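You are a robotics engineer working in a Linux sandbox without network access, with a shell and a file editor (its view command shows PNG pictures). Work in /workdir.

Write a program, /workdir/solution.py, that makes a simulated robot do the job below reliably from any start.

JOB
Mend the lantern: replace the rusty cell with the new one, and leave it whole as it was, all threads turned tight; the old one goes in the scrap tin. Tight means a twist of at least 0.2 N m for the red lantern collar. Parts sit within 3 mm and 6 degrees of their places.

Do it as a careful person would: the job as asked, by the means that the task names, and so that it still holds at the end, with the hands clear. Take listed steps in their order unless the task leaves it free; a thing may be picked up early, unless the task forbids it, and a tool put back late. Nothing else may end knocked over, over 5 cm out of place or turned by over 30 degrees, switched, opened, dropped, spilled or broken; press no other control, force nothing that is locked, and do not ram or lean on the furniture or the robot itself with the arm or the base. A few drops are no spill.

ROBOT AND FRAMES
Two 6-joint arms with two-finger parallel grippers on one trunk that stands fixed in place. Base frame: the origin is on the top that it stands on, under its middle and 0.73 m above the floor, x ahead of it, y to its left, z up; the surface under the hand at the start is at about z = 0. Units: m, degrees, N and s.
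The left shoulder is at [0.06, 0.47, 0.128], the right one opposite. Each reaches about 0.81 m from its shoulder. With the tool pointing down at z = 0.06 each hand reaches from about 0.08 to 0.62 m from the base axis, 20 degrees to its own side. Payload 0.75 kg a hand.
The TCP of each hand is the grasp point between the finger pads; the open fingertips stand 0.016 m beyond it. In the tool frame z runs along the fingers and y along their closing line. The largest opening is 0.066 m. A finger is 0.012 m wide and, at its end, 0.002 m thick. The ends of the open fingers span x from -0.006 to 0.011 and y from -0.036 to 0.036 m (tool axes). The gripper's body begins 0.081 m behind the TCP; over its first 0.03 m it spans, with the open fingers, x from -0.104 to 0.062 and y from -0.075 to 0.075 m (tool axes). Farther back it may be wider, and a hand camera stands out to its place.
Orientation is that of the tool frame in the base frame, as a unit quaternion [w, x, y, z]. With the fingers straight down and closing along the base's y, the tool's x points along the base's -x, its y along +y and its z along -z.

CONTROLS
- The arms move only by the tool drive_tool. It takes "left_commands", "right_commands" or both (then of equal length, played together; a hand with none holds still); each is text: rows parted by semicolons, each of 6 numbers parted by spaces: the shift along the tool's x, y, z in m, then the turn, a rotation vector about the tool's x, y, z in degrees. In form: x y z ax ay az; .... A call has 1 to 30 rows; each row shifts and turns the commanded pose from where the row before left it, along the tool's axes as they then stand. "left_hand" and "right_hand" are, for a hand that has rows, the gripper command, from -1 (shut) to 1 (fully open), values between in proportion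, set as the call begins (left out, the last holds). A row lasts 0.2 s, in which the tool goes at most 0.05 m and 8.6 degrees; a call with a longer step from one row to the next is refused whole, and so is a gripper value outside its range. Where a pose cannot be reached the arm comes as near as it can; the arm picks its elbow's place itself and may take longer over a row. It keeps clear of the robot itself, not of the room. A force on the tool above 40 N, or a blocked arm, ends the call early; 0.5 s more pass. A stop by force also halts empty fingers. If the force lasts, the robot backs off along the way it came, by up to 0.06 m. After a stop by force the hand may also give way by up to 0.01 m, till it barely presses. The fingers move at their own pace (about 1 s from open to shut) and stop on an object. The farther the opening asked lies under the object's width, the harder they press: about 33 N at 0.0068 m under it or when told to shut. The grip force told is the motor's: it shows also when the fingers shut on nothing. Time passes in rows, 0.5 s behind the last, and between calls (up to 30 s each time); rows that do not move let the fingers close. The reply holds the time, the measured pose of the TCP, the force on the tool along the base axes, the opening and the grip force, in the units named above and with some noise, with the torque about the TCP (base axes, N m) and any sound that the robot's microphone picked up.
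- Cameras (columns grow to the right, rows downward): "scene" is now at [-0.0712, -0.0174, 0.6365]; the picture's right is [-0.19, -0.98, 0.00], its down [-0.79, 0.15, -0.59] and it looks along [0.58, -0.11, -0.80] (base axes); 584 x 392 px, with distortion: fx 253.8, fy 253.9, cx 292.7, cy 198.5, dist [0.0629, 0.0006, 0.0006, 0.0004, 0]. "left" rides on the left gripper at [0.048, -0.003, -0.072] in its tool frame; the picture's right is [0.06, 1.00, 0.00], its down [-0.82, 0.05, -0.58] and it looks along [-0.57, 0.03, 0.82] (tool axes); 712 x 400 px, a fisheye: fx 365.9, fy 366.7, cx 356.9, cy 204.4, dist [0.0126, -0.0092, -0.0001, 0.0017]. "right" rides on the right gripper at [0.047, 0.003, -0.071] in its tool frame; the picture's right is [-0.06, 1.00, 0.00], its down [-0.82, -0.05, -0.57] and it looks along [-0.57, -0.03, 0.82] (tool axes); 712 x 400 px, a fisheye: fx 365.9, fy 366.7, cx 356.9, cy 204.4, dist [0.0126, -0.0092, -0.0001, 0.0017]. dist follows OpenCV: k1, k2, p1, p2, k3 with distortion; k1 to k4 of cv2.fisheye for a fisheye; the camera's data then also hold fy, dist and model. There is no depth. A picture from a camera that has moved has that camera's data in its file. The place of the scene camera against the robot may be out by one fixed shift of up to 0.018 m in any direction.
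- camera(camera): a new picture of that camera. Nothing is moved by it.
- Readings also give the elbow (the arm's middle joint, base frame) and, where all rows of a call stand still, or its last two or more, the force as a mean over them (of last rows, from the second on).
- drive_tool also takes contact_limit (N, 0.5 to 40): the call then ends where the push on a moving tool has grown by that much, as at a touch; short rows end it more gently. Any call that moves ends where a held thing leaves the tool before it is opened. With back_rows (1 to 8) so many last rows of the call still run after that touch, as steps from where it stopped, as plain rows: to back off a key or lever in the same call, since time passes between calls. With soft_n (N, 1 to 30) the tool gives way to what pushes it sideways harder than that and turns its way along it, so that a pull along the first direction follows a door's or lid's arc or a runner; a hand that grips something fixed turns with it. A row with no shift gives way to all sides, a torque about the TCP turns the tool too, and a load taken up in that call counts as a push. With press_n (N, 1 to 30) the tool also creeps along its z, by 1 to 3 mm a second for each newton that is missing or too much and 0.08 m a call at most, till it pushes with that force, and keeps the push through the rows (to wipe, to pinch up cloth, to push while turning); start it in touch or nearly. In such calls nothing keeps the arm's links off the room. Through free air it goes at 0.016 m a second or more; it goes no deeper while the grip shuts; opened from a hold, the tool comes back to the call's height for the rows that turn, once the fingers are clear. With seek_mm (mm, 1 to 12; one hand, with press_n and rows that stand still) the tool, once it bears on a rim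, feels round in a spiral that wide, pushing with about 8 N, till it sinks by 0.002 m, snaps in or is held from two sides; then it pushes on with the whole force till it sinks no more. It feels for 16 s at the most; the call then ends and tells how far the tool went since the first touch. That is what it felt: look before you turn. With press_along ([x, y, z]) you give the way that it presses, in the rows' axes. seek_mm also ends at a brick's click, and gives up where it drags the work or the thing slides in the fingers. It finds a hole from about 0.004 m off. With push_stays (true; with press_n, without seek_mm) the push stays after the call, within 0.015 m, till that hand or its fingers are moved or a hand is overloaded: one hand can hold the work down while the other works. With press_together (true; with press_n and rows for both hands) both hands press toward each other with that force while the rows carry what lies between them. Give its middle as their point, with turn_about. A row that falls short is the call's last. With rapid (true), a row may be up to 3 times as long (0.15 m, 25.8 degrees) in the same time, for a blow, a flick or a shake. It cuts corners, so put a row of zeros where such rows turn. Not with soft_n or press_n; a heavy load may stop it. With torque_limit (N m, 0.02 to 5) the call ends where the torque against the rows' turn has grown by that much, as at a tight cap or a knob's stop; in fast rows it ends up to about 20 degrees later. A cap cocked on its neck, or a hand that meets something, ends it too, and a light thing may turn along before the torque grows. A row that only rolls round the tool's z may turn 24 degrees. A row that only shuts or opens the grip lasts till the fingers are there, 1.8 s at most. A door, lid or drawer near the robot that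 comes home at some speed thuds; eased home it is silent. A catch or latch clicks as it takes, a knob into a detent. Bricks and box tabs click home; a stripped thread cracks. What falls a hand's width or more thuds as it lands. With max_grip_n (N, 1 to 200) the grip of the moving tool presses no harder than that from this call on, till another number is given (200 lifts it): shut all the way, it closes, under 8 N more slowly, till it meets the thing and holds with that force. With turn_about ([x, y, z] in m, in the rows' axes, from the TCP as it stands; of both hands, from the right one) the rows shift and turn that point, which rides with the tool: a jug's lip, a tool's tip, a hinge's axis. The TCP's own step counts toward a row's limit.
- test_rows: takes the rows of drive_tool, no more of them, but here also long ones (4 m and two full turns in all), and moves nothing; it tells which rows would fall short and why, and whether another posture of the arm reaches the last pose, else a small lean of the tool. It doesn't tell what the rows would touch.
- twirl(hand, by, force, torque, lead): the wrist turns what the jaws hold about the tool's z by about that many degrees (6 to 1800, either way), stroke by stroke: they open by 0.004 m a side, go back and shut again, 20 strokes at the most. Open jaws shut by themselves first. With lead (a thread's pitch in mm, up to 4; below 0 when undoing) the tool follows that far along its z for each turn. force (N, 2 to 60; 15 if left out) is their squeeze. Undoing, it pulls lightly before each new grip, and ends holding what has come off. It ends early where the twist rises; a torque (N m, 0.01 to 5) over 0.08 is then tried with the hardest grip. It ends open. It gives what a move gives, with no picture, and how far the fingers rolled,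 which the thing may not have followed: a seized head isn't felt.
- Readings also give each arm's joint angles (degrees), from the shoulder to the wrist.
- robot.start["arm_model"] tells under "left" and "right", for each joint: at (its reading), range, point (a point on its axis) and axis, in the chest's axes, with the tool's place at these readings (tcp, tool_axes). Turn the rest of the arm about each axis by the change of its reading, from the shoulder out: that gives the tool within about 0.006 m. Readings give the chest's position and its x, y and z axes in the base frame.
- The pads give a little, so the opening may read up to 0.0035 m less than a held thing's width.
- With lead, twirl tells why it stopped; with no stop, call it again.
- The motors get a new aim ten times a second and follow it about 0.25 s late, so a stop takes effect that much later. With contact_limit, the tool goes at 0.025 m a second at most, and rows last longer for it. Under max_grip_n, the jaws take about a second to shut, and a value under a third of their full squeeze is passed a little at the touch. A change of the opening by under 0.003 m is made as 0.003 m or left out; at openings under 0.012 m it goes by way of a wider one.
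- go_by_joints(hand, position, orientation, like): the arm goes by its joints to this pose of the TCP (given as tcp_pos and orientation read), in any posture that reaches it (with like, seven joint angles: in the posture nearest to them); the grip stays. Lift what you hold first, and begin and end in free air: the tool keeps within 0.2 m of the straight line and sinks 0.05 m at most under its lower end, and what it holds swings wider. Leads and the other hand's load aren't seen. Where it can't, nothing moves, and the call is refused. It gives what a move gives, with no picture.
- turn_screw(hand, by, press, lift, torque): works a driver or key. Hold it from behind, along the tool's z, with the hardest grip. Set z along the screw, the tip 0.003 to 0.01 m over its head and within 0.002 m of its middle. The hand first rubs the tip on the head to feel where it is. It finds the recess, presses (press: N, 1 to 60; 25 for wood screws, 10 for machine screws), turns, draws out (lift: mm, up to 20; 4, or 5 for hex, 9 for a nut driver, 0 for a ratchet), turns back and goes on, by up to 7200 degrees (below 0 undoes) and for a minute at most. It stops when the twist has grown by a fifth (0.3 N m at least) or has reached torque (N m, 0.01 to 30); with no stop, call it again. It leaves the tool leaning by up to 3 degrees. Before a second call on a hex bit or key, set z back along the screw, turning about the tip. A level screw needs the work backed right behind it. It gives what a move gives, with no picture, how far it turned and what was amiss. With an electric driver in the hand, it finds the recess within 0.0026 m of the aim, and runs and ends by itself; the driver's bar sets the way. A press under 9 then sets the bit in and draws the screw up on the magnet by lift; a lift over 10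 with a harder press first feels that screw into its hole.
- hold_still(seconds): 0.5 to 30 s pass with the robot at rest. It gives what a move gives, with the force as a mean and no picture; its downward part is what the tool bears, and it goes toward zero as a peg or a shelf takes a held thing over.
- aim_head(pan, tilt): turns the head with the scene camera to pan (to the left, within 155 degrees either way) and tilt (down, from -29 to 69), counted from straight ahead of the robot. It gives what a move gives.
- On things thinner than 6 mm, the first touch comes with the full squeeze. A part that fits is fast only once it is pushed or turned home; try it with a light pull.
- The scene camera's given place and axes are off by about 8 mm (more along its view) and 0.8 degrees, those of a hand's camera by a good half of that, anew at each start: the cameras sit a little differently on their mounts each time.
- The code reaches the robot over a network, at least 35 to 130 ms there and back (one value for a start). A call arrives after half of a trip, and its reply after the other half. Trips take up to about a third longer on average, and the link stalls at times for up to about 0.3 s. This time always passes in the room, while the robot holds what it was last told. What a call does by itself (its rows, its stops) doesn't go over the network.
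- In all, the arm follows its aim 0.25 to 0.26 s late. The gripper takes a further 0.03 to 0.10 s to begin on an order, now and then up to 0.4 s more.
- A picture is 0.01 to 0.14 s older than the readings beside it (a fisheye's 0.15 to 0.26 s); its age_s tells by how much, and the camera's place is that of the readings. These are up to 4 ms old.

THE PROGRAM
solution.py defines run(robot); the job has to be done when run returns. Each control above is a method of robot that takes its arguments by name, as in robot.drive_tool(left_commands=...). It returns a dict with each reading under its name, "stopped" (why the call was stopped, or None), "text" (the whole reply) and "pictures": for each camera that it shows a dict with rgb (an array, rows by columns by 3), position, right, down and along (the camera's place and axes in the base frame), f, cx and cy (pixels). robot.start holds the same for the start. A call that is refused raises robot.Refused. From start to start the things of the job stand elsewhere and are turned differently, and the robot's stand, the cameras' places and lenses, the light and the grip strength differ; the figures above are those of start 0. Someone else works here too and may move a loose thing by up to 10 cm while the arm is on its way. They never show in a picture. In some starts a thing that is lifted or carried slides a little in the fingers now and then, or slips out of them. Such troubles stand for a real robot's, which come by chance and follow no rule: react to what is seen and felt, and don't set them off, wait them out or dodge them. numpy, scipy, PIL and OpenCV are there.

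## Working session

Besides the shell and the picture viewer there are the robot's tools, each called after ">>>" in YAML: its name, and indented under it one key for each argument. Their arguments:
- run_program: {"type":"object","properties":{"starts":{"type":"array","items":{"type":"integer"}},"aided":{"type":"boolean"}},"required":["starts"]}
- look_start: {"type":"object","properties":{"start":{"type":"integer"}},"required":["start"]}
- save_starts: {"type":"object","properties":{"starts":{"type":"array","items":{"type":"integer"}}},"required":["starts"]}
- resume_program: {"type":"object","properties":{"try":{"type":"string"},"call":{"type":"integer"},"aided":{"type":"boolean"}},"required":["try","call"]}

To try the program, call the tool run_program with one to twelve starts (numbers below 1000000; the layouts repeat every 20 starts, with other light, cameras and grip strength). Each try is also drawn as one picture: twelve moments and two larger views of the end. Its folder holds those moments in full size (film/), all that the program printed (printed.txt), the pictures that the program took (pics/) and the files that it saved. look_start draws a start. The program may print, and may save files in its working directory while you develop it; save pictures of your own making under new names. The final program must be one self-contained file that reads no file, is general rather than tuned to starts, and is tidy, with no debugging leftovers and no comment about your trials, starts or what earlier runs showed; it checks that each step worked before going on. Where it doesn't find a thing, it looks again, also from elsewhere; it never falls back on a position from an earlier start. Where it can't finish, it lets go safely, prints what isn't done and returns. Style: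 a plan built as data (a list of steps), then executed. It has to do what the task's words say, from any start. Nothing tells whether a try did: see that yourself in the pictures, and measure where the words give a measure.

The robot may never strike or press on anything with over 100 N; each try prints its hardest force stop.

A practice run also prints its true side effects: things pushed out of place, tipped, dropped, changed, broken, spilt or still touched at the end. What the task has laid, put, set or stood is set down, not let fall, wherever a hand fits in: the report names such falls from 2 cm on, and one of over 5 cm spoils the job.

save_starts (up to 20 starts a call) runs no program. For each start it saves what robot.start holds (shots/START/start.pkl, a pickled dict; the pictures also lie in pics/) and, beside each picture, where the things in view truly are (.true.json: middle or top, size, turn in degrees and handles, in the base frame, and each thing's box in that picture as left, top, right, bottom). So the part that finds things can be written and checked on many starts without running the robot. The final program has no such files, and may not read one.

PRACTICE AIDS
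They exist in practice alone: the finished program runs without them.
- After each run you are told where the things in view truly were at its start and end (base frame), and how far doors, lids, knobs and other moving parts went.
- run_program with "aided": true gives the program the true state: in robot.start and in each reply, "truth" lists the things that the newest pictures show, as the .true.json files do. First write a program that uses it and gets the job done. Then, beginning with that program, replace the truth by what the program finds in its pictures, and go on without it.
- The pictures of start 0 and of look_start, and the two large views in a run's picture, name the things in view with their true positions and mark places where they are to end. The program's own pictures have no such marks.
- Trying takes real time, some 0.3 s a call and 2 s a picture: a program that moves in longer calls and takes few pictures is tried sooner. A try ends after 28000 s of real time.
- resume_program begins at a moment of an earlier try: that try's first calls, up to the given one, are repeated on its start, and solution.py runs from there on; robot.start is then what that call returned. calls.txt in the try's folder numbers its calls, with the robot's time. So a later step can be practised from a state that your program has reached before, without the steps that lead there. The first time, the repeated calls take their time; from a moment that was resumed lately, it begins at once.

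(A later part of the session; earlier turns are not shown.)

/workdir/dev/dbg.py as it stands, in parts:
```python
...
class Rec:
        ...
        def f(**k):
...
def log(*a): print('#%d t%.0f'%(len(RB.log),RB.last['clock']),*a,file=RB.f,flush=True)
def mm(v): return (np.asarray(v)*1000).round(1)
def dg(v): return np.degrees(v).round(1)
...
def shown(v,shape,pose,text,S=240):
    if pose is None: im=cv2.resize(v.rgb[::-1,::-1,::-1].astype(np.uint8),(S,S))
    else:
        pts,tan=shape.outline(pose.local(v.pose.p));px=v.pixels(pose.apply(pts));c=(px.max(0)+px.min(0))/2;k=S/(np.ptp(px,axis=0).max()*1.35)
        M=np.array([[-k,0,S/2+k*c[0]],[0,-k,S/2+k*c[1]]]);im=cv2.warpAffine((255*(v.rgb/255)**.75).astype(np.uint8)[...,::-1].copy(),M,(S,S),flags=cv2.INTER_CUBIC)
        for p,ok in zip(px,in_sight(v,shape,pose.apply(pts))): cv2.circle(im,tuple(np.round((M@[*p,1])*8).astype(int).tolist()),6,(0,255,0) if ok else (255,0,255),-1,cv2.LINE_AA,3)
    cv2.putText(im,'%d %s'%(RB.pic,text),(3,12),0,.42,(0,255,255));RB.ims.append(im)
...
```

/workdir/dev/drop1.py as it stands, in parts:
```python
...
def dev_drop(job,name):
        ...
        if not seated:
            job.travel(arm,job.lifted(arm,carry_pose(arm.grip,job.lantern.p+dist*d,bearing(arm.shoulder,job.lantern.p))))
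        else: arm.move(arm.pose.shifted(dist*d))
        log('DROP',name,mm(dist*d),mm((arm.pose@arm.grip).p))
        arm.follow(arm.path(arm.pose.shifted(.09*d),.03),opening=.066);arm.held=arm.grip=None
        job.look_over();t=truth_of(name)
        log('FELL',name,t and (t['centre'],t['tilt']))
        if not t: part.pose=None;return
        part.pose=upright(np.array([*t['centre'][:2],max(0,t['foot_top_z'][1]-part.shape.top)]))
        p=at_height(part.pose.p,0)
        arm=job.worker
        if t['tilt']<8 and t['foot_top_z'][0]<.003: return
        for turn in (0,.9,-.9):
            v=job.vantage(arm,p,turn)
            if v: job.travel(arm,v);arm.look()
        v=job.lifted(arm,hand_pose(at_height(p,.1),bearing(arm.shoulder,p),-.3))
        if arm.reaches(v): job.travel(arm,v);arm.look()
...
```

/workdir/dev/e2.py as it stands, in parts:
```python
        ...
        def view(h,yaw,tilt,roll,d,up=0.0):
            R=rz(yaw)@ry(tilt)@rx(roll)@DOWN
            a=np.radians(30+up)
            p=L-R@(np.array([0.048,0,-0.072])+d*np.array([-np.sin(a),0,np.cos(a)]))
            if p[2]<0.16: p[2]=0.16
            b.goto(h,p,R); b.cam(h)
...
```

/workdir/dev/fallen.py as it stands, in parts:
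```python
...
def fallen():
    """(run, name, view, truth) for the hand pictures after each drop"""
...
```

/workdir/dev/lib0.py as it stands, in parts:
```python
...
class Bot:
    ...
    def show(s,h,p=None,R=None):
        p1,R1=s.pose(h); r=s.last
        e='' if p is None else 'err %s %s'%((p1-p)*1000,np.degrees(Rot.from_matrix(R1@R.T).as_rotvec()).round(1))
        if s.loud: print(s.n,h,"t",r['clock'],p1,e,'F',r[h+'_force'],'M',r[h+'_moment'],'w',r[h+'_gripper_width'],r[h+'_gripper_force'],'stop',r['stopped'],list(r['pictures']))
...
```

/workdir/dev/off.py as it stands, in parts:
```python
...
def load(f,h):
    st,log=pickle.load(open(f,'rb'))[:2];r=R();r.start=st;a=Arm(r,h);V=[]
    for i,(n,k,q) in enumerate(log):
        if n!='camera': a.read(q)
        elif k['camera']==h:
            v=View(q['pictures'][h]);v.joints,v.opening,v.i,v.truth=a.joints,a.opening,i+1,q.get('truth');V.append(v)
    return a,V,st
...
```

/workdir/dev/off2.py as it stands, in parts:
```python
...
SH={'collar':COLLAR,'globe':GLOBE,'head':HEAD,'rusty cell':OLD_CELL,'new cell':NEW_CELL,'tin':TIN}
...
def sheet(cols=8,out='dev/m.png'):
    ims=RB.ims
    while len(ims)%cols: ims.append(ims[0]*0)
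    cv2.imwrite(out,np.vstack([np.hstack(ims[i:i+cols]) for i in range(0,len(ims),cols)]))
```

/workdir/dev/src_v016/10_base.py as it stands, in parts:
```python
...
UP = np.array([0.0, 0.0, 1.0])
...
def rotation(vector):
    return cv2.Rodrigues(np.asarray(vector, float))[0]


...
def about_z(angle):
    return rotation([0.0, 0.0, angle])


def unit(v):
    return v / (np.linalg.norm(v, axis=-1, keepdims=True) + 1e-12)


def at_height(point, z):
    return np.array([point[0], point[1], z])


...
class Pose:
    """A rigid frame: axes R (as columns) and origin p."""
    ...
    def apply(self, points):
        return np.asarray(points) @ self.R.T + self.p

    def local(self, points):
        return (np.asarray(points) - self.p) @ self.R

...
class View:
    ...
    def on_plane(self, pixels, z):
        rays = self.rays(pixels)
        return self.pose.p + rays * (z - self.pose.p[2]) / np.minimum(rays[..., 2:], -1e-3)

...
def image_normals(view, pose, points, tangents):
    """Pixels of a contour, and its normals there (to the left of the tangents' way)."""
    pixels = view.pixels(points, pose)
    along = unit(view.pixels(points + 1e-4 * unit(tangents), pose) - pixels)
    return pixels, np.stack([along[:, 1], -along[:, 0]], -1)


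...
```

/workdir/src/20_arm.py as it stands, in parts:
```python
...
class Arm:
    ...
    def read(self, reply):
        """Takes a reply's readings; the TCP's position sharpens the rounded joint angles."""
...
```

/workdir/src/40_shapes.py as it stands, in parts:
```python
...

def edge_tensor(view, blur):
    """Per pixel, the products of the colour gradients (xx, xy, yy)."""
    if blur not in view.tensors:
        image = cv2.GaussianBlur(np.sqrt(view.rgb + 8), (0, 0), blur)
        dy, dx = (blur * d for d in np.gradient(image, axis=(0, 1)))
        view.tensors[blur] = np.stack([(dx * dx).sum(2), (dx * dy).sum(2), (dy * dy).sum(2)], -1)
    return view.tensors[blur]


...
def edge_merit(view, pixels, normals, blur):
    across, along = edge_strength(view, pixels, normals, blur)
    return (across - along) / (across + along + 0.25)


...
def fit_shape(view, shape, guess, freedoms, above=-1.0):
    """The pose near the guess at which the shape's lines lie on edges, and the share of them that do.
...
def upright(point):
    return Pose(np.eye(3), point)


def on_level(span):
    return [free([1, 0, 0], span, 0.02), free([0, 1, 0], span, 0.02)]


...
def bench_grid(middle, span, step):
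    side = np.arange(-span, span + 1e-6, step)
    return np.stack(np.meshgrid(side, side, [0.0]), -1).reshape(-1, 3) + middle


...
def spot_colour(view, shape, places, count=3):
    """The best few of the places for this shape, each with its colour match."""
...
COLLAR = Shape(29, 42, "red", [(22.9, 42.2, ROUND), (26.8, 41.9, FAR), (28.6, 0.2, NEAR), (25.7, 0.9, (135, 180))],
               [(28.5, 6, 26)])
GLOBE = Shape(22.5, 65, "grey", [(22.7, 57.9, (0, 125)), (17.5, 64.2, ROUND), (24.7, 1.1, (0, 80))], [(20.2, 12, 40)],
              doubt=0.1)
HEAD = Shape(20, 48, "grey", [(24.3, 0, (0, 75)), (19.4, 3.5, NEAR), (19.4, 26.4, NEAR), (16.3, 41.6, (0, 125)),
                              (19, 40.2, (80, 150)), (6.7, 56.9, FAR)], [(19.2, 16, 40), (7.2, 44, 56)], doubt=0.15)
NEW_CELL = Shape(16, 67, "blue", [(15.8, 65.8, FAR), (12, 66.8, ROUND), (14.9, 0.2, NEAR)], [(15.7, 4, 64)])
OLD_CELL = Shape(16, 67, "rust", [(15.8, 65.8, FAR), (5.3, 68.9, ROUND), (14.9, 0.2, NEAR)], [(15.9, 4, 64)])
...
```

View /workdir/dev/fallen_head.png

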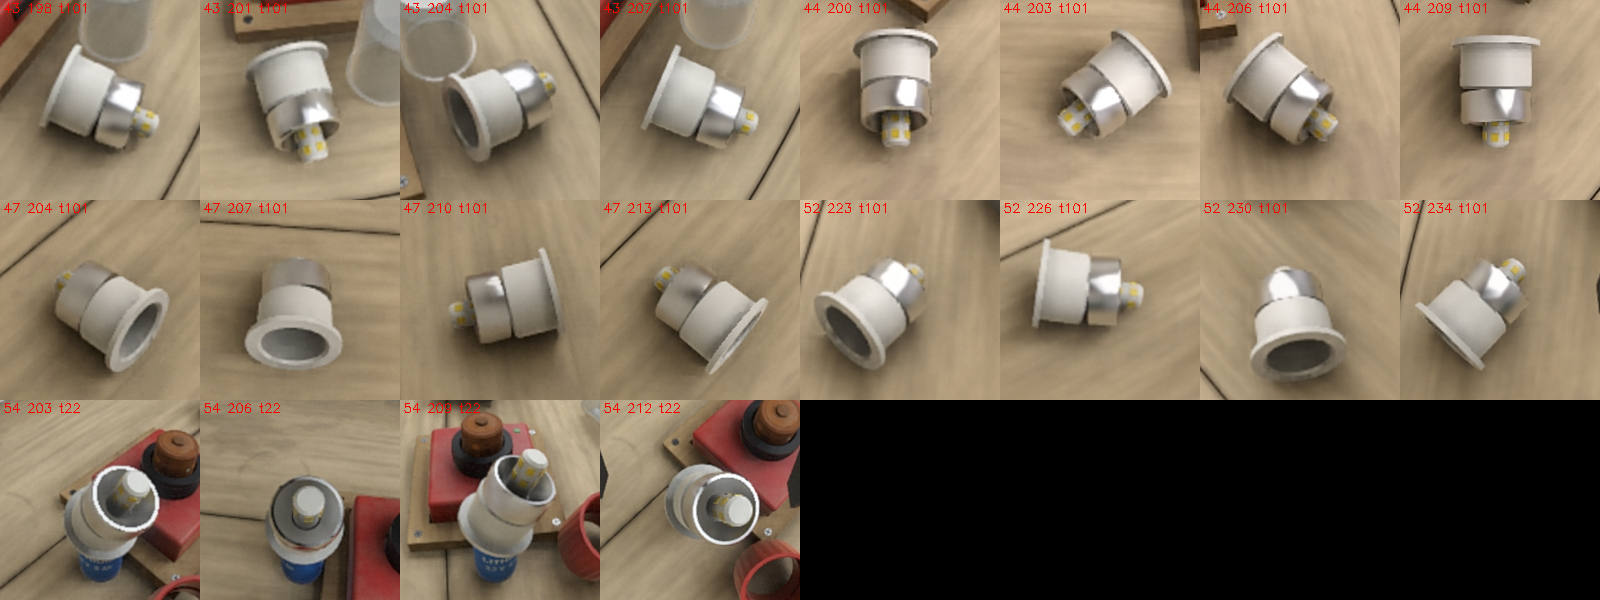

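View /workdir/dev/fallen_globe.png

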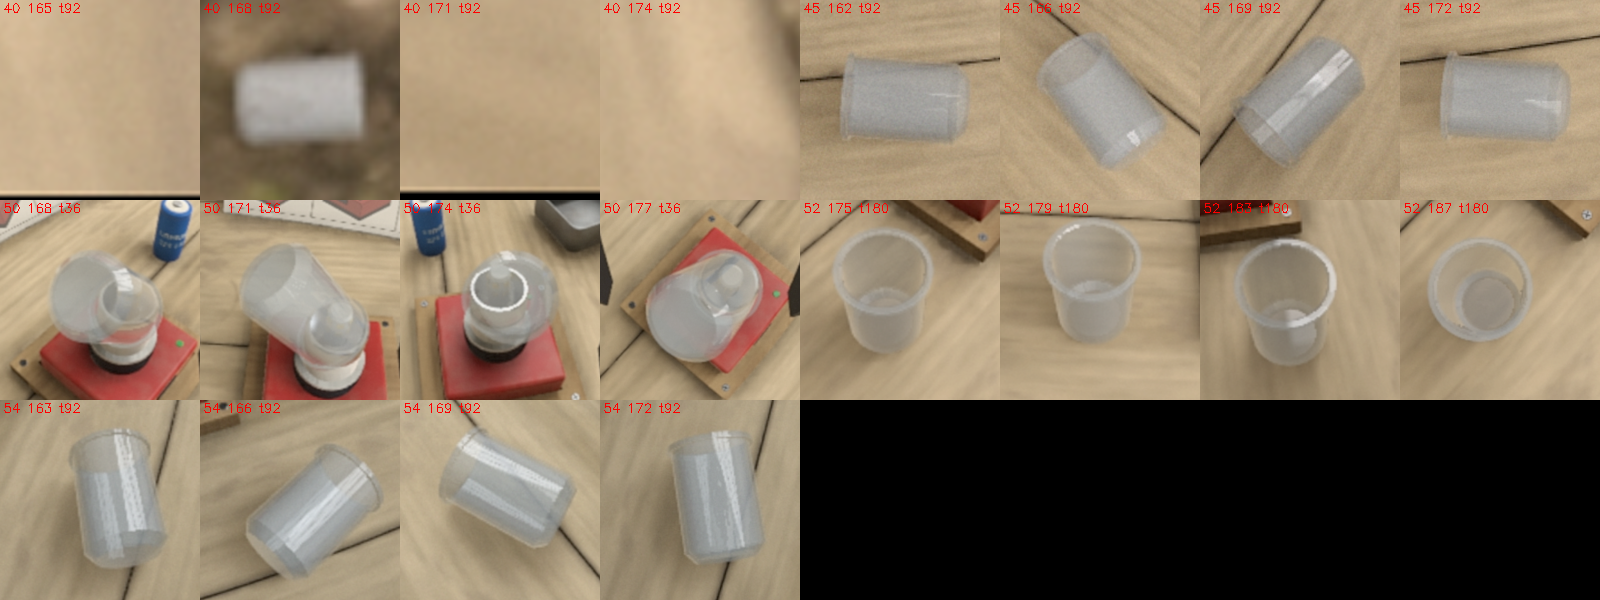

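View /workdir/dev/fallen_collar.png

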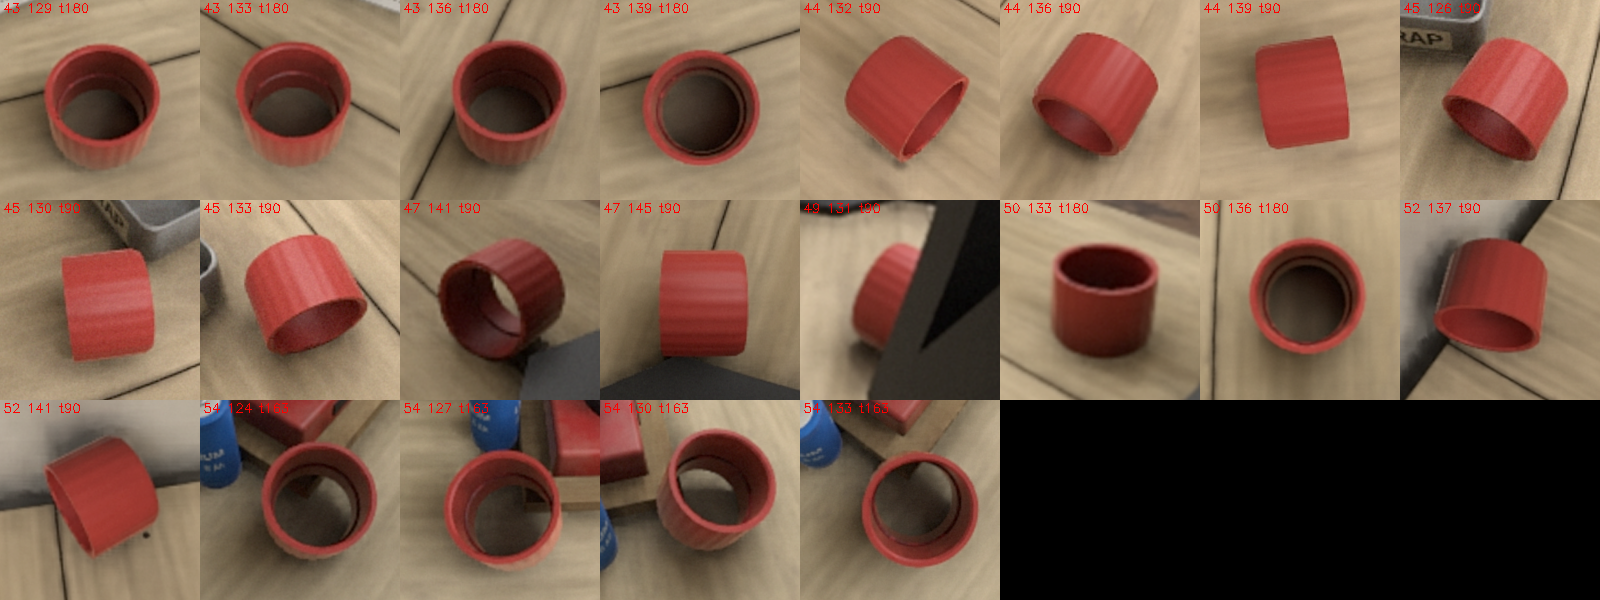

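View /workdir/dev/fallen_newcell.png

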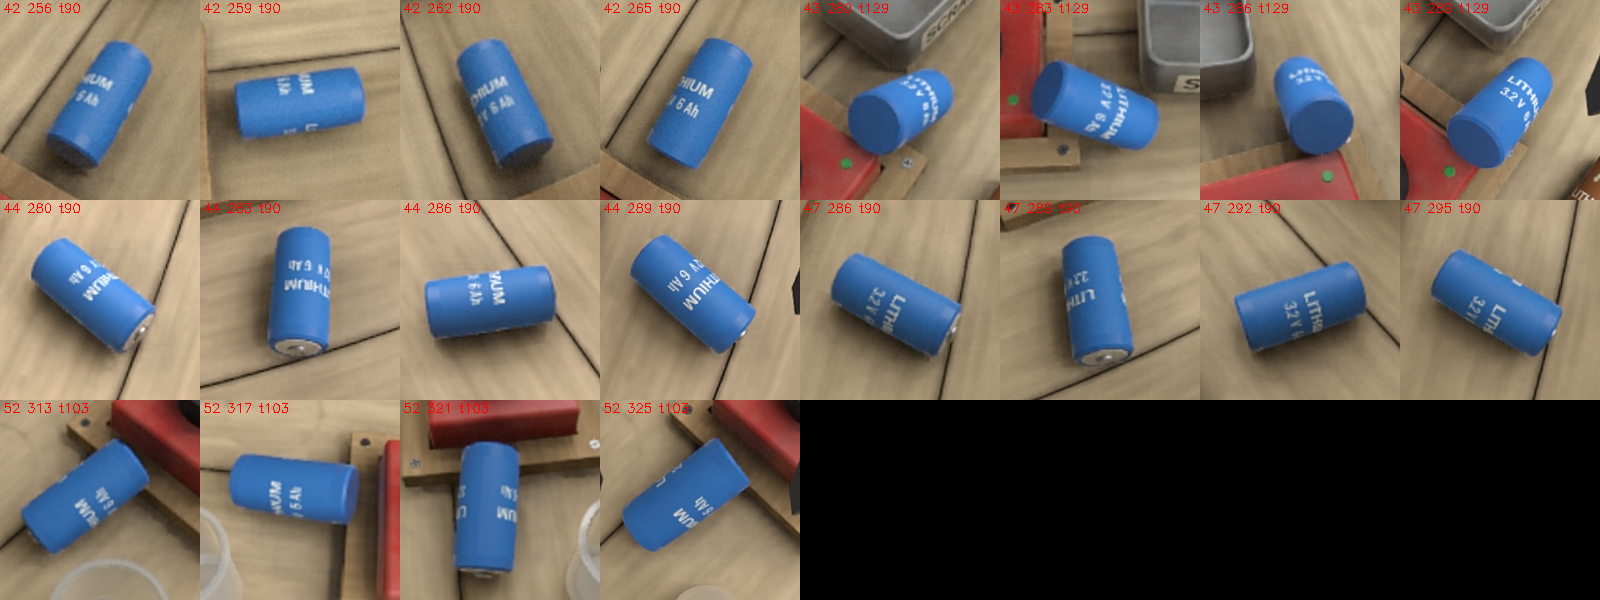

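```bash
cd /workdir; python - <<'EOF'
import glob,pickle,cv2,numpy as np
st,lg,V=pickle.load(open('runs/020_start44/log.pkl','rb'))
print(st['arm_model']['left'])
ims=[]
for r in ('44','42','47','52'):
    fs=sorted(glob.glob(f'runs/020_start{r}/pics/*scene.png'),key=lambda f:int(f.split('/')[-1].split('_')[0]))
    ims.append(cv2.resize(cv2.imread(fs[-1]),None,fx=1.5,fy=1.5,interpolation=cv2.INTER_CUBIC))
cv2.imwrite('dev/m.png',np.vstack([np.hstack(ims[:2]),np.hstack(ims[2:])]))
EOF
```

```text
{'at': [21.53, 4.91, 0.01, 79.63, -0.12, 96.44, 21.37], 'range': [[-175.0, 175.0], [-104.0, 70.0], [0.0, 0.0], [2.0, 178.0], [-175.0, 175.0], [-105.0, 126.0], [-175.0, 175.0]], 'point': [[0.06, 0.47, -0.048], [0.06, 0.47, 0.0], [0.06, 0.47, 0.0], [0.1391, 0.4388, 0.2938], [0.3243, 0.3657, 0.3129], [0.4169, 0.3292, 0.3224], [0.4153, 0.3301, 0.2177]], 'axis': [[0.0, 0.0, -1.0], [0.367, 0.9302, 0.0], [0.0, 0.0, 0.0], [0.367, 0.9302, 0.0], [-0.926, 0.3653, -0.0952], [0.3668, 0.9303, 0.002], [0.0151, -0.0081, 0.9999]], 'slides': [False, False, False, False, False, False, False], 'tcp': [0.4139, 0.3308, 0.1227], 'tool_axes': [[-0.9999, 0.0018, 0.0143], [0.0019, 1.0, 0.0081], [-0.0143, 0.0081, -0.9999]]}
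```

View /workdir/dev/m.png

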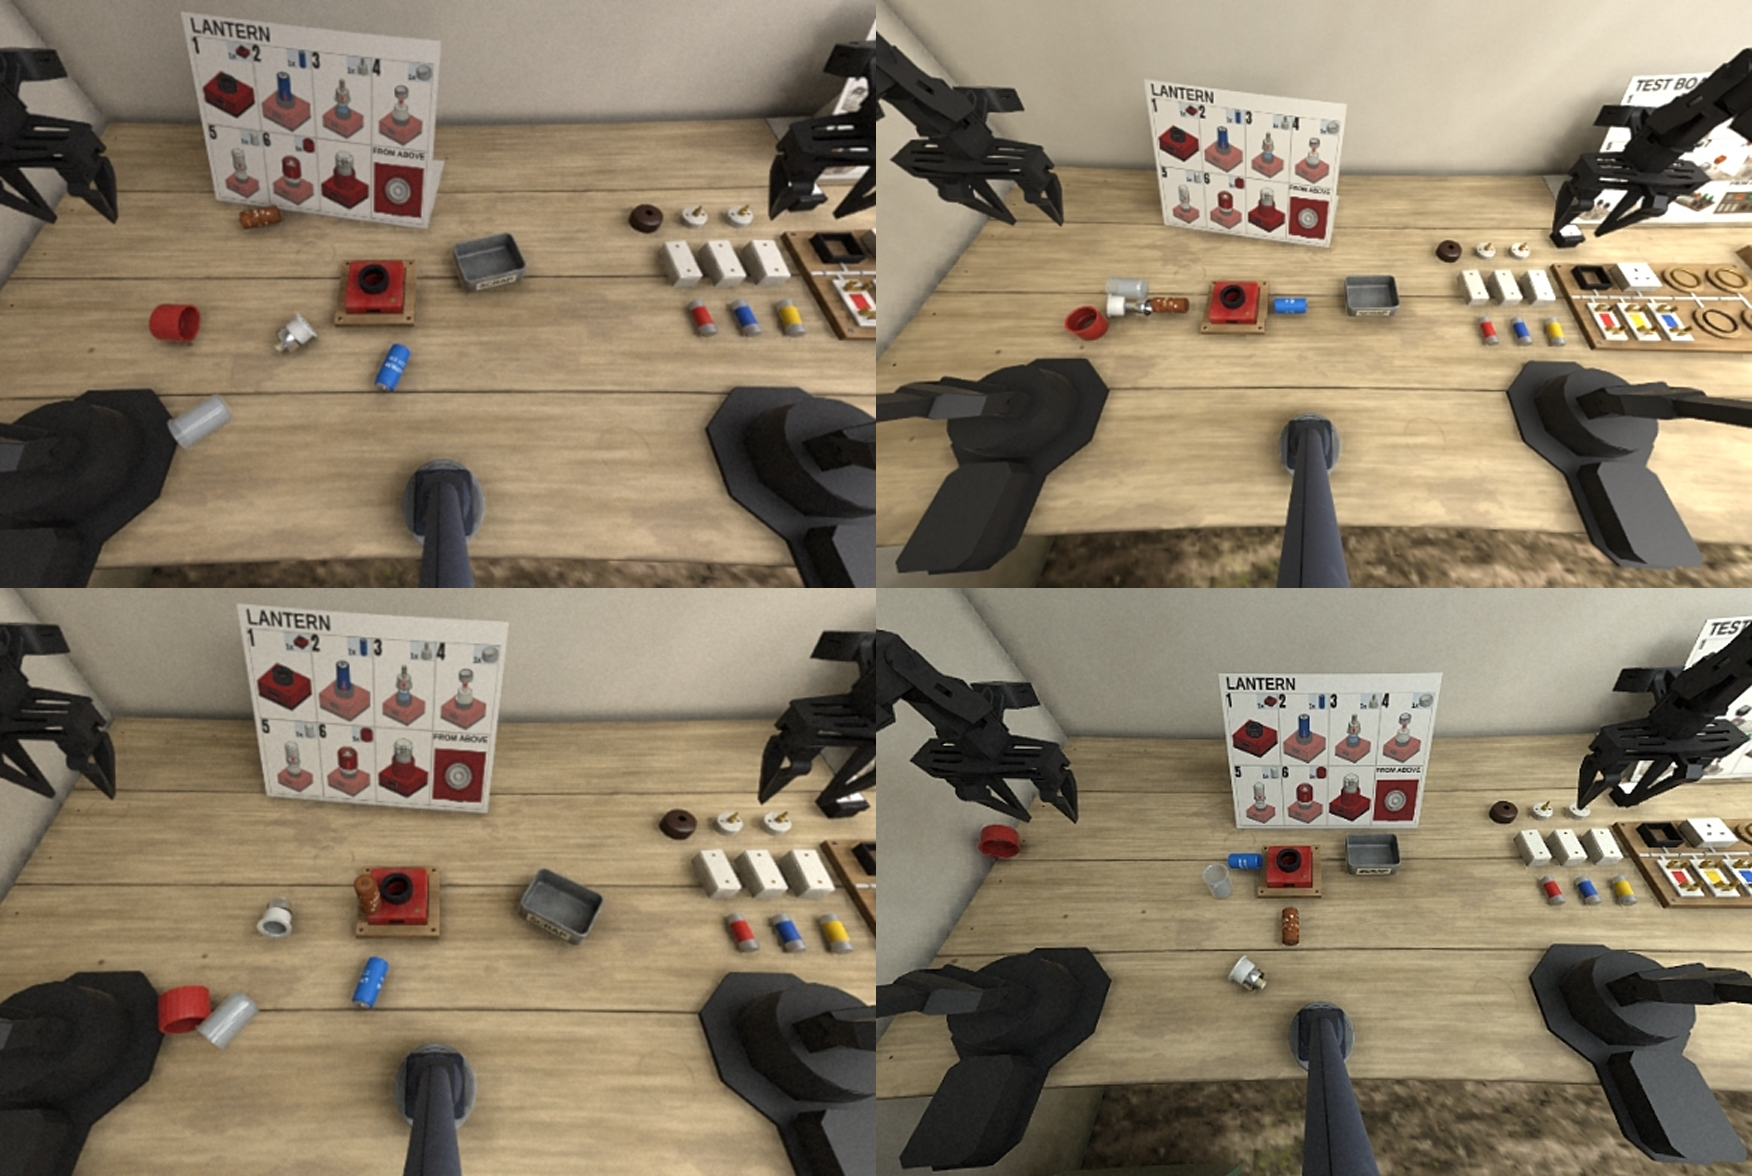

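```bash
cd /workdir; cp -r src dev/src_v020; python - <<'EOF'
s=open('src/40_shapes.py').read()
new='''class Solid(Shape):
    """A round part in any attitude.

    profile: (radius, height) of its corners, from the bottom up. rings: (radius, height) of the circles that show.
    lie: the tilt of its axis, in degrees, when it lies on its side."""

    def __init__(self, shape, profile, rings, lie=90):
        self.profile, self.circles, self.lie = 1e-3 * np.array(profile), 1e-3 * np.array(rings), np.radians(lie)
        self.radius, self.height, self.top, self.extent = shape.radius, shape.height, shape.top, shape.extent
        self.colour, self.doubt = shape.colour, shape.doubt

    def outline(self, eye):
        points, tangents = [], []
        for radius, z in self.circles:
            angle = np.linspace(0, 2 * np.pi, int(300 * radius ** 0.5), endpoint=False)
            points.append(np.c_[radius * np.cos(angle), radius * np.sin(angle), 0 * angle + z])
            tangents.append(np.c_[-np.sin(angle), np.cos(angle), 0 * angle])
        for (radius, low), (other, high) in zip(self.profile, self.profile[1:]):
            if radius == other and radius < 0.9 * np.hypot(*eye[:2]):
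                x, z = radius ** 2 / np.hypot(*eye[:2]), np.arange(low + 0.002, high - 0.001, 0.003)
                for y in np.array([1, -1]) * np.sqrt(radius ** 2 - x ** 2):
                    points.append(np.c_[0 * z + x, 0 * z + y, z])
                    tangents.append(np.tile(UP, (len(z), 1)))
        facing = about_z(np.arctan2(eye[1], eye[0])).T
        points, tangents = np.vstack(points) @ facing, np.vstack(tangents) @ facing
        x, y, z = (points + unit(eye - points) * np.geomspace(0.001, 0.07, 14)[:, None, None]).T
        hidden = (np.hypot(x, y) < np.interp(z, *self.profile.T[::-1], left=0, right=0) - 0.0002).any(1)
        return points[~hidden], tangents[~hidden]

    def cover(self):
        size, angle = np.sqrt(2 * self.radius * self.height / np.pi), np.radians(np.arange(0, 360, 30))
        ring = size * np.c_[np.cos(angle), np.sin(angle), 0 * angle]
        return np.vstack([0.85 * ring, 0.45 * ring[::2]]) + self.radius * UP, 2 * ring + self.radius * UP

    def middle(self, pose):
        return pose.apply(self.height / 2 * UP)

    def resting(self, place, heading, tilt):
        """The pose with its middle over the place and its lowest edge on the bench."""
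        R = about_z(heading) @ rotation([0, tilt, 0])
        lowest = (self.profile @ [-np.sin(tilt), np.cos(tilt)]).min()
        return Pose(R, at_height(place - self.height / 2 * R[:, 2], -lowest))

    def seen_at(self, view, middle, heading, tilt):
        """The resting pose whose middle shows at the same pixel as this point."""
        height = self.middle(self.resting(middle, heading, tilt))[2]
        return self.resting(view.on_plane(view.pixels(middle), height), heading, tilt)

    def fit(self, view, place):
        middle, trials = at_height(place, self.radius), []
        shifts = view.pixels(bench_grid(middle, 0.015, 0.003)) - view.pixels(middle)
        for tilt in (0, np.pi, *self.lie + np.radians([-70, -40, -20, 0, 20, 40, 70])):
            for heading in np.radians(np.arange(0, 360 * np.sin(tilt) ** 0.001 + 1e-3, 15)):
                pose = self.seen_at(view, middle, heading, tilt)
                points, tangents = self.outline(pose.local(view.pose.p))
                pixels, normals = image_normals(view, view.pose, pose.apply(points), tangents @ pose.R.T)
                merit = edge_merit(view, pixels + shifts[:, None], normals, 2.0).mean(1)
                trials.append((merit.max(), bench_grid(middle, 0.015, 0.003)[merit.argmax()], heading, tilt))
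        trials.sort(key=lambda trial: -trial[0])
        return max((self.fit_near(view, self.seen_at(view, *trial[1:])) for trial in trials[:8]), key=lambda fit: fit[1])

    def fit_near(self, view, pose):
        for span in (0.1, 0):
            arm = pose.p - self.middle(pose)
            turns = [(np.r_[np.cross(way, arm), way], span, 0.2) for way in pose.R.T[:2]]
            pose, score = fit_shape(view, self, pose, on_level(0.03 * span) + turns)
            pose = self.seen_at(view, self.middle(pose), *attitude(pose))
        return pose, score


def attitude(pose):
    """The heading of a part's axis and its tilt from upright."""
    axis = pose.R[:, 2]
    return float(np.arctan2(axis[1], axis[0])), float(np.arccos(np.clip(axis[2], -1, 1)))


def edge_tensor('''
s=s.replace('def edge_tensor(',new,1)
s+='''FALLEN = {
    COLLAR: Solid(COLLAR, [(28.5, 0), (28.5, 40), (26.8, 42)], [(28.5, 0), (25.7, 0), (26.8, 42), (22.9, 42)]),
    GLOBE: Solid(GLOBE, [(24.7, 0), (24.7, 2), (22.4, 2.1), (22.4, 58), (17.5, 64.5)],
                 [(24.7, 0), (20.2, 0), (22.4, 58), (17.5, 64.5)], lie=92),
    HEAD: Solid(HEAD, [(24.3, 0), (24.3, 3), (19.3, 3.1), (19.3, 26), (19.2, 42), (7, 42.1), (7, 57)],
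                [(24.3, 0), (24.3, 3), (16.8, 0), (19.3, 26), (7, 57)], lie=101),
    NEW_CELL: Solid(NEW_CELL, [(15.8, 0), (15.8, 66.8)], [(15.8, 0), (15.8, 66.8), (12, 66.8)]),
    OLD_CELL: Solid(OLD_CELL, [(15.8, 0), (15.8, 66.8), (5.3, 66.9), (5.3, 69)], [(15.8, 0), (15.8, 66.8), (5.3, 69)])}
'''
open('src/40_shapes.py','w').write(s)
EOF
sed -i 's/re.search(.FELL/re.search(r'"'"'FELL/' dev/fallen.py
cat > dev/fal2.py <<'EOF'
__name__='x'
exec(open('dev/fallen.py').read())
want=sys.argv[1]
for run,n,v,t in fallen():
    if n!=want or t['foot_top_z'][0]>.01 or t['centre'][2]<0: continue
    c=np.array(t['centre']);S=FALLEN[SH[n]];t0=time.time()
    spots=spot_colour(v,S,bench_grid(at_height(c,0),0.05,0.004),1)
    if not spots: print(run,v.i,'no spot');continue
    pose,score=S.fit(v,spots[0][0])
    print(run[-2:],v.i,'spot',mm(spots[0][0]-c)[:2],'%.2f'%spots[0][1],'fit',mm(S.middle(pose)-c),dg(attitude(pose)),t['tilt'],'%.2f'%score,'%.1fs'%(time.time()-t0))
    shown(v,S,pose,'%s %.2f t%d/%d'%(run[-2:],score,dg(attitude(pose)[1]),t['tilt']),200)
sheet(8,'dev/m_%s.png'%want.replace(' ',''))
EOF
python dev/fal2.py collar & python dev/fal2.py head > /tmp/h.txt; wait; cat /tmp/h.txt
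```

```text
43 129 spot [-2.  2.] 0.75 fit [-6.4  1.5  0.5] [160.3 178.9] 180 0.74 0.6s
43 133 spot [-6.  2.] 0.82 fit [-5.6  0.9  0.5] [ 61.  178.9] 180 0.70 0.6s
43 136 spot [-6.  2.] 0.72 fit [-4.8  1.9  0.5] [ 48.  178.8] 180 0.84 0.5s
43 139 spot [-6.  2.] 0.54 fit [-1.3  0.4  6.7] [ -9.9 163.6] 180 0.80 0.6s
44 132 spot [ 2. -2.] 1.00 fit [ 3.9 -1.2 -0.4] [86.4 89.8] 90 0.78 0.6s
44 136 spot [ 2. -2.] 1.00 fit [ 4.1 -0.8 -0.5] [86.1 90. ] 90 0.72 0.5s
44 139 spot [ 6. -2.] 0.99 fit [ 4.  -1.6 -0.3] [86.1 90.8] 90 0.93 0.5s
45 126 spot [ -6. -10.] 0.99 fit [-22.6 -20.7   0.5] [-0.3 93.1] 90 0.71 0.5s
45 130 spot [ 6. -6.] 0.95 fit [-3.3 -2.2 -0.2] [-102.8   89.1] 90 0.89 0.5s
45 133 spot [-10. -14.] 0.99 fit [-3.1 -1.4 -0.1] [-102.2   91.3] 90 0.60 0.5s
47 141 spot [-10. -18.] 0.90 fit [-2.  -0.7  0.7] [-158.5   90.5] 90 0.64 0.5s
47 145 spot [-2.  2.] 0.97 fit [-1.7  1.2  0.9] [-160.6   91.4] 90 0.93 0.5s
49 131 spot [ 2. -6.] 0.64 fit [ 4.8 23.8  2. ] [-16.5  82.5] 90 0.69 0.4s
50 133 spot [-22. -14.] 0.94 fit [-5.  -1.   5.4] [-148.8  167.3] 180 0.44 0.5s
50 136 spot [-2.  2.] 0.45 fit [-5.8  0.4  3.4] [167.8 172.2] 180 0.81 0.6s
52 137 spot [-6.  2.] 1.00 fit [-1.1  4.5  0.9] [23.5 91.1] 90 0.64 0.5s
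52 141 spot [2. 2.] 1.00 fit [-1.5  2.6  2.1] [-158.9   95.2] 90 0.43 0.5s
54 124 spot [ 46. -46.] 0.71 fit [ 52.6 -44.7   3.2] [137.5 151.8] 163 0.33 0.5s
54 127 spot [ 38. -50.] 0.60 fit [ 27.9 -55.2   2.9] [86.5 98. ] 163 0.48 0.5s
54 130 spot [ 50. -46.] 0.65 fit [ 52.8 -44.3   6.2] [ 89.6 122.4] 163 0.63 0.5s
54 133 spot [ 38. -50.] 0.54 fit [ 43.6 -66.    1.8] [-1.8 86.4] 163 0.41 0.5s
43 198 spot [ 6. -6.] 0.83 fit [-0.7  3.4  3.5] [-169.6  101.8] 101 0.57 0.6s
43 201 spot [14.  6.] 0.82 fit [-2.1  1.5  3.5] [-170.2  101.9] 101 0.62 0.6s
43 204 spot [  6. -10.] 0.66 fit [-0.7  2.9  2.6] [-171.7   98.2] 101 0.57 0.5s
43 207 spot [ 2. -2.] 0.76 fit [-0.5  2.1  3.3] [-170.1  101.2] 101 0.69 0.6s
44 200 spot [ 14. -14.] 0.88 fit [ 6.3 -3.3  3.6] [130.9 102.4] 101 0.62 0.5s
44 203 spot [ 14. -14.] 0.93 fit [ 5.4 -5.   3.5] [130.6 101.7] 101 0.66 0.5s
44 206 spot [ 14. -14.] 0.93 fit [ 7.6 -3.5 15. ] [-145.3   39.5] 101 0.39 0.6s
44 209 spot [  6. -10.] 0.82 fit [ 6.8 -4.2  3.4] [130.7 101.5] 101 0.54 0.6s
47 204 spot [-14.  -2.] 0.92 fit [-6.6  3.1  3.3] [  2.8 101.2] 101 0.64 0.5s
47 207 spot [-18.   2.] 0.99 fit [-7.   2.4  3.3] [  3.4 100.9] 101 0.53 0.6s
47 210 spot [-6. -6.] 0.83 fit [-5.4  3.5  3.4] [  2.4 101.6] 101 0.60 0.5s
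47 213 spot [-10.  -2.] 0.83 fit [-7.1  2.7  2.9] [ 2.7 96.1] 101 0.46 0.6s
52 223 spot [18. 10.] 0.80 fit [12.1  7.2  2.6] [-121.1   96.8] 101 0.51 0.6s
52 226 spot [14.  6.] 0.89 fit [9.9 6.6 3.2] [-122.   100.7] 101 0.75 0.6s
52 230 spot [ 6. -2.] 0.76 fit [12.2  7.1  3.3] [-121.8  101.2] 101 0.54 0.6s
52 234 spot [10.  6.] 0.86 fit [10.3  5.2  2.4] [-122.2   97.3] 101 0.68 0.6s
```

```bash
cd /workdir; python dev/fal2.py globe > /tmp/g.txt & (python dev/fal2.py "new cell"; python dev/fal2.py "rusty cell") > /tmp/h.txt; wait; cat /tmp/g.txt /tmp/h.txt | cut -c1-100; python -c "
import cv2,numpy as np
cv2.imwrite('dev/m.png',np.vstack([cv2.imread('dev/m_%s.png'%n) for n in ('collar','globe','rustycell')]))"
```

```text
45 162 spot [  2. -10.] 0.93 fit [-1.5 -3.2 -0. ] [-102.4   91.3] 92 0.59 0.6s
45 166 spot [  2. -10.] 0.86 fit [ 0.1 -4.  -0.3] [-101.5   93. ] 92 0.56 0.6s
45 169 spot [6. 2.] 0.88 fit [-0.  -3.1  0.3] [-100.1   94.3] 92 0.43 0.6s
45 172 spot [-6. -6.] 0.83 fit [ 0.4 -3.5 -0.4] [-101.7   92.1] 92 0.59 0.6s
52 175 spot [ 26. -14.] 0.94 fit [ 7.2  5.  -1. ] [ 86.1 179.9] 180 0.72 0.6s
52 179 spot [38.  6.] 0.99 fit [14.8  5.   0.8] [-179.3  129.3] 180 0.65 0.5s
52 183 spot [  6. -18.] 0.87 fit [ 8.8 -5.6  7.2] [106.2  27.6] 180 0.58 0.6s
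52 187 spot [14.  2.] 0.94 fit [6.9 0.  1.3] [-98.3 171. ] 180 0.62 0.6s
54 163 spot [ -2. -10.] 0.85 fit [-9.6 -1.6 -0.5] [114.7  92.3] 92 0.58 0.6s
54 166 spot [-6. -2.] 0.85 fit [-10.5  -1.7  -0.5] [114.8  92.1] 92 0.62 0.6s
54 169 spot [ -6. -10.] 0.93 fit [-8.7 -1.6 -0.4] [115.7  92.7] 92 0.60 0.6s
54 172 spot [ -2. -10.] 0.84 fit [-8.8 -2.8  0.9] [114.9  95.8] 92 0.60 0.6s
42 256 spot [2. 2.] 0.73 fit [-1.7  3.2  2.6] [-88.2  94.9] 90 0.65 0.5s
42 259 spot [-6. 10.] 0.78 fit [-3.4  2.6  4.1] [-85.6  97.6] 90 0.63 0.5s
42 262 spot [2. 6.] 0.73 fit [0.  3.8 2.9] [-90.9  95.5] 90 0.76 0.5s
42 265 spot [2. 2.] 0.72 fit [-1.2  2.9  6.1] [-89.2 101.4] 90 0.58 0.5s
43 280 spot [ 6. -2.] 0.83 fit [-5.2  2.4  2. ] [-92.8 131.9] 129 0.82 0.5s
43 283 spot [10. 14.] 0.86 fit [-5.6  2.4  2.1] [-92.1 132.3] 129 0.70 0.5s
43 286 spot [-6.  2.] 0.78 fit [-3.9  2.   1.9] [-96.5 131.5] 129 0.80 0.5s
43 289 spot [2. 6.] 0.83 fit [-4.7  1.8  2. ] [-94.9 132.1] 129 0.73 0.5s
44 280 spot [ 6. -2.] 0.78 fit [ 4.7 -1.   0.7] [-21.7  91.6] 90 0.74 0.5s
44 283 spot [6. 2.] 0.75 fit [ 4.6 -1.6 -0.2] [-21.3  90. ] 90 0.77 0.5s
44 286 spot [18. -2.] 0.81 fit [ 7.  -1.4  2.4] [-18.7  85.5] 90 0.79 0.5s
44 289 spot [14. -2.] 0.72 fit [ 4.6 -1.2  3.1] [-22.   95.9] 90 0.71 0.5s
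47 286 spot [-2. -2.] 0.78 fit [0.3 4.8 2.9] [-18.3  95.5] 90 0.75 0.5s
47 289 spot [10.  2.] 0.72 fit [-0.7  3.1  0.7] [-16.3  91.5] 90 0.76 0.5s
47 292 spot [-6. -2.] 0.78 fit [1.7 3.  0.3] [164.   89.2] 90 0.67 0.5s
47 295 spot [14.  6.] 0.72 fit [0. 3. 5.] [-16.6  99.4] 90 0.56 0.5s
52 313 spot [ 6. -6.] 0.80 fit [5.7 4.3 4.5] [-102.4   69.6] 103 0.78 0.5s
52 317 spot [18. -6.] 0.81 fit [6.9 4.1 1.1] [ 80.7 103.5] 103 0.63 0.5s
52 321 spot [ 2. -6.] 0.74 fit [7.7 5.3 1. ] [-99.2  76.8] 103 0.66 0.5s
52 325 spot [ 2. -6.] 0.79 fit [7.2 4.2 1.1] [ 80.6 103.5] 103 0.77 0.5s
42 214 spot [-6. -2.] 0.71 fit [-2.7  0.6  3.5] [91.8 83.4] 90 0.63 0.5s
42 217 spot [-6. -6.] 0.75 fit [-3.9 -0.5  4.7] [-86.3  98.8] 90 0.71 0.5s
42 220 spot [-6. -6.] 0.61 fit [-0.9  0.7  2.6] [-90.8  95. ] 90 0.69 0.5s
42 223 spot [2. 2.] 0.71 fit [-1.   1.3  4.3] [-91.3  98.1] 90 0.50 0.5s
43 237 spot [ -2. -14.] 0.64 fit [-4.6  4.7  3. ] [-94.4  95.6] 90 0.56 0.5s
43 240 spot [ 2. -6.] 0.72 fit [-17.9 -12.3  20.7] [-30.3 149.2] 90 0.63 0.5s
43 243 spot [-6.  6.] 0.67 fit [-2.1  5.3  3.5] [-97.6  96.6] 90 0.61 0.5s
43 246 spot [-6.  6.] 0.67 fit [-3.7  4.1  7.2] [-96.2 103.6] 90 0.47 0.5s
44 241 spot [10. -2.] 0.74 fit [-13.   16.   20.6] [ -7.1 161. ] 90 0.62 0.5s
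44 245 spot [-2.  6.] 0.72 fit [ 3.5 -5.6  3. ] [103.9  95.7] 90 0.59 0.5s
44 248 spot [2. 6.] 0.61 fit [-0.6 30.2 20.7] [-44.7 159.6] 90 0.71 0.5s
44 251 spot [10.  2.] 0.72 fit [ 1.  16.4 20.5] [ 38.6 162.1] 90 0.57 0.5s
52 266 spot [22. -2.] 0.79 fit [10.5  5.4  4.4] [ 7.9 81.8] 90 0.56 0.5s
52 270 spot [22. 10.] 0.72 fit [9.  4.1 6. ] [  1.7 101.3] 90 0.70 0.5s
52 274 spot [ 2. -2.] 0.74 fit [11.9  3.9  1.4] [-177.3   87.2] 90 0.67 0.5s
52 278 spot [26.  6.] 0.70 fit [10.5  3.2  2. ] [ 3.3 93.8] 90 0.76 0.5s
```

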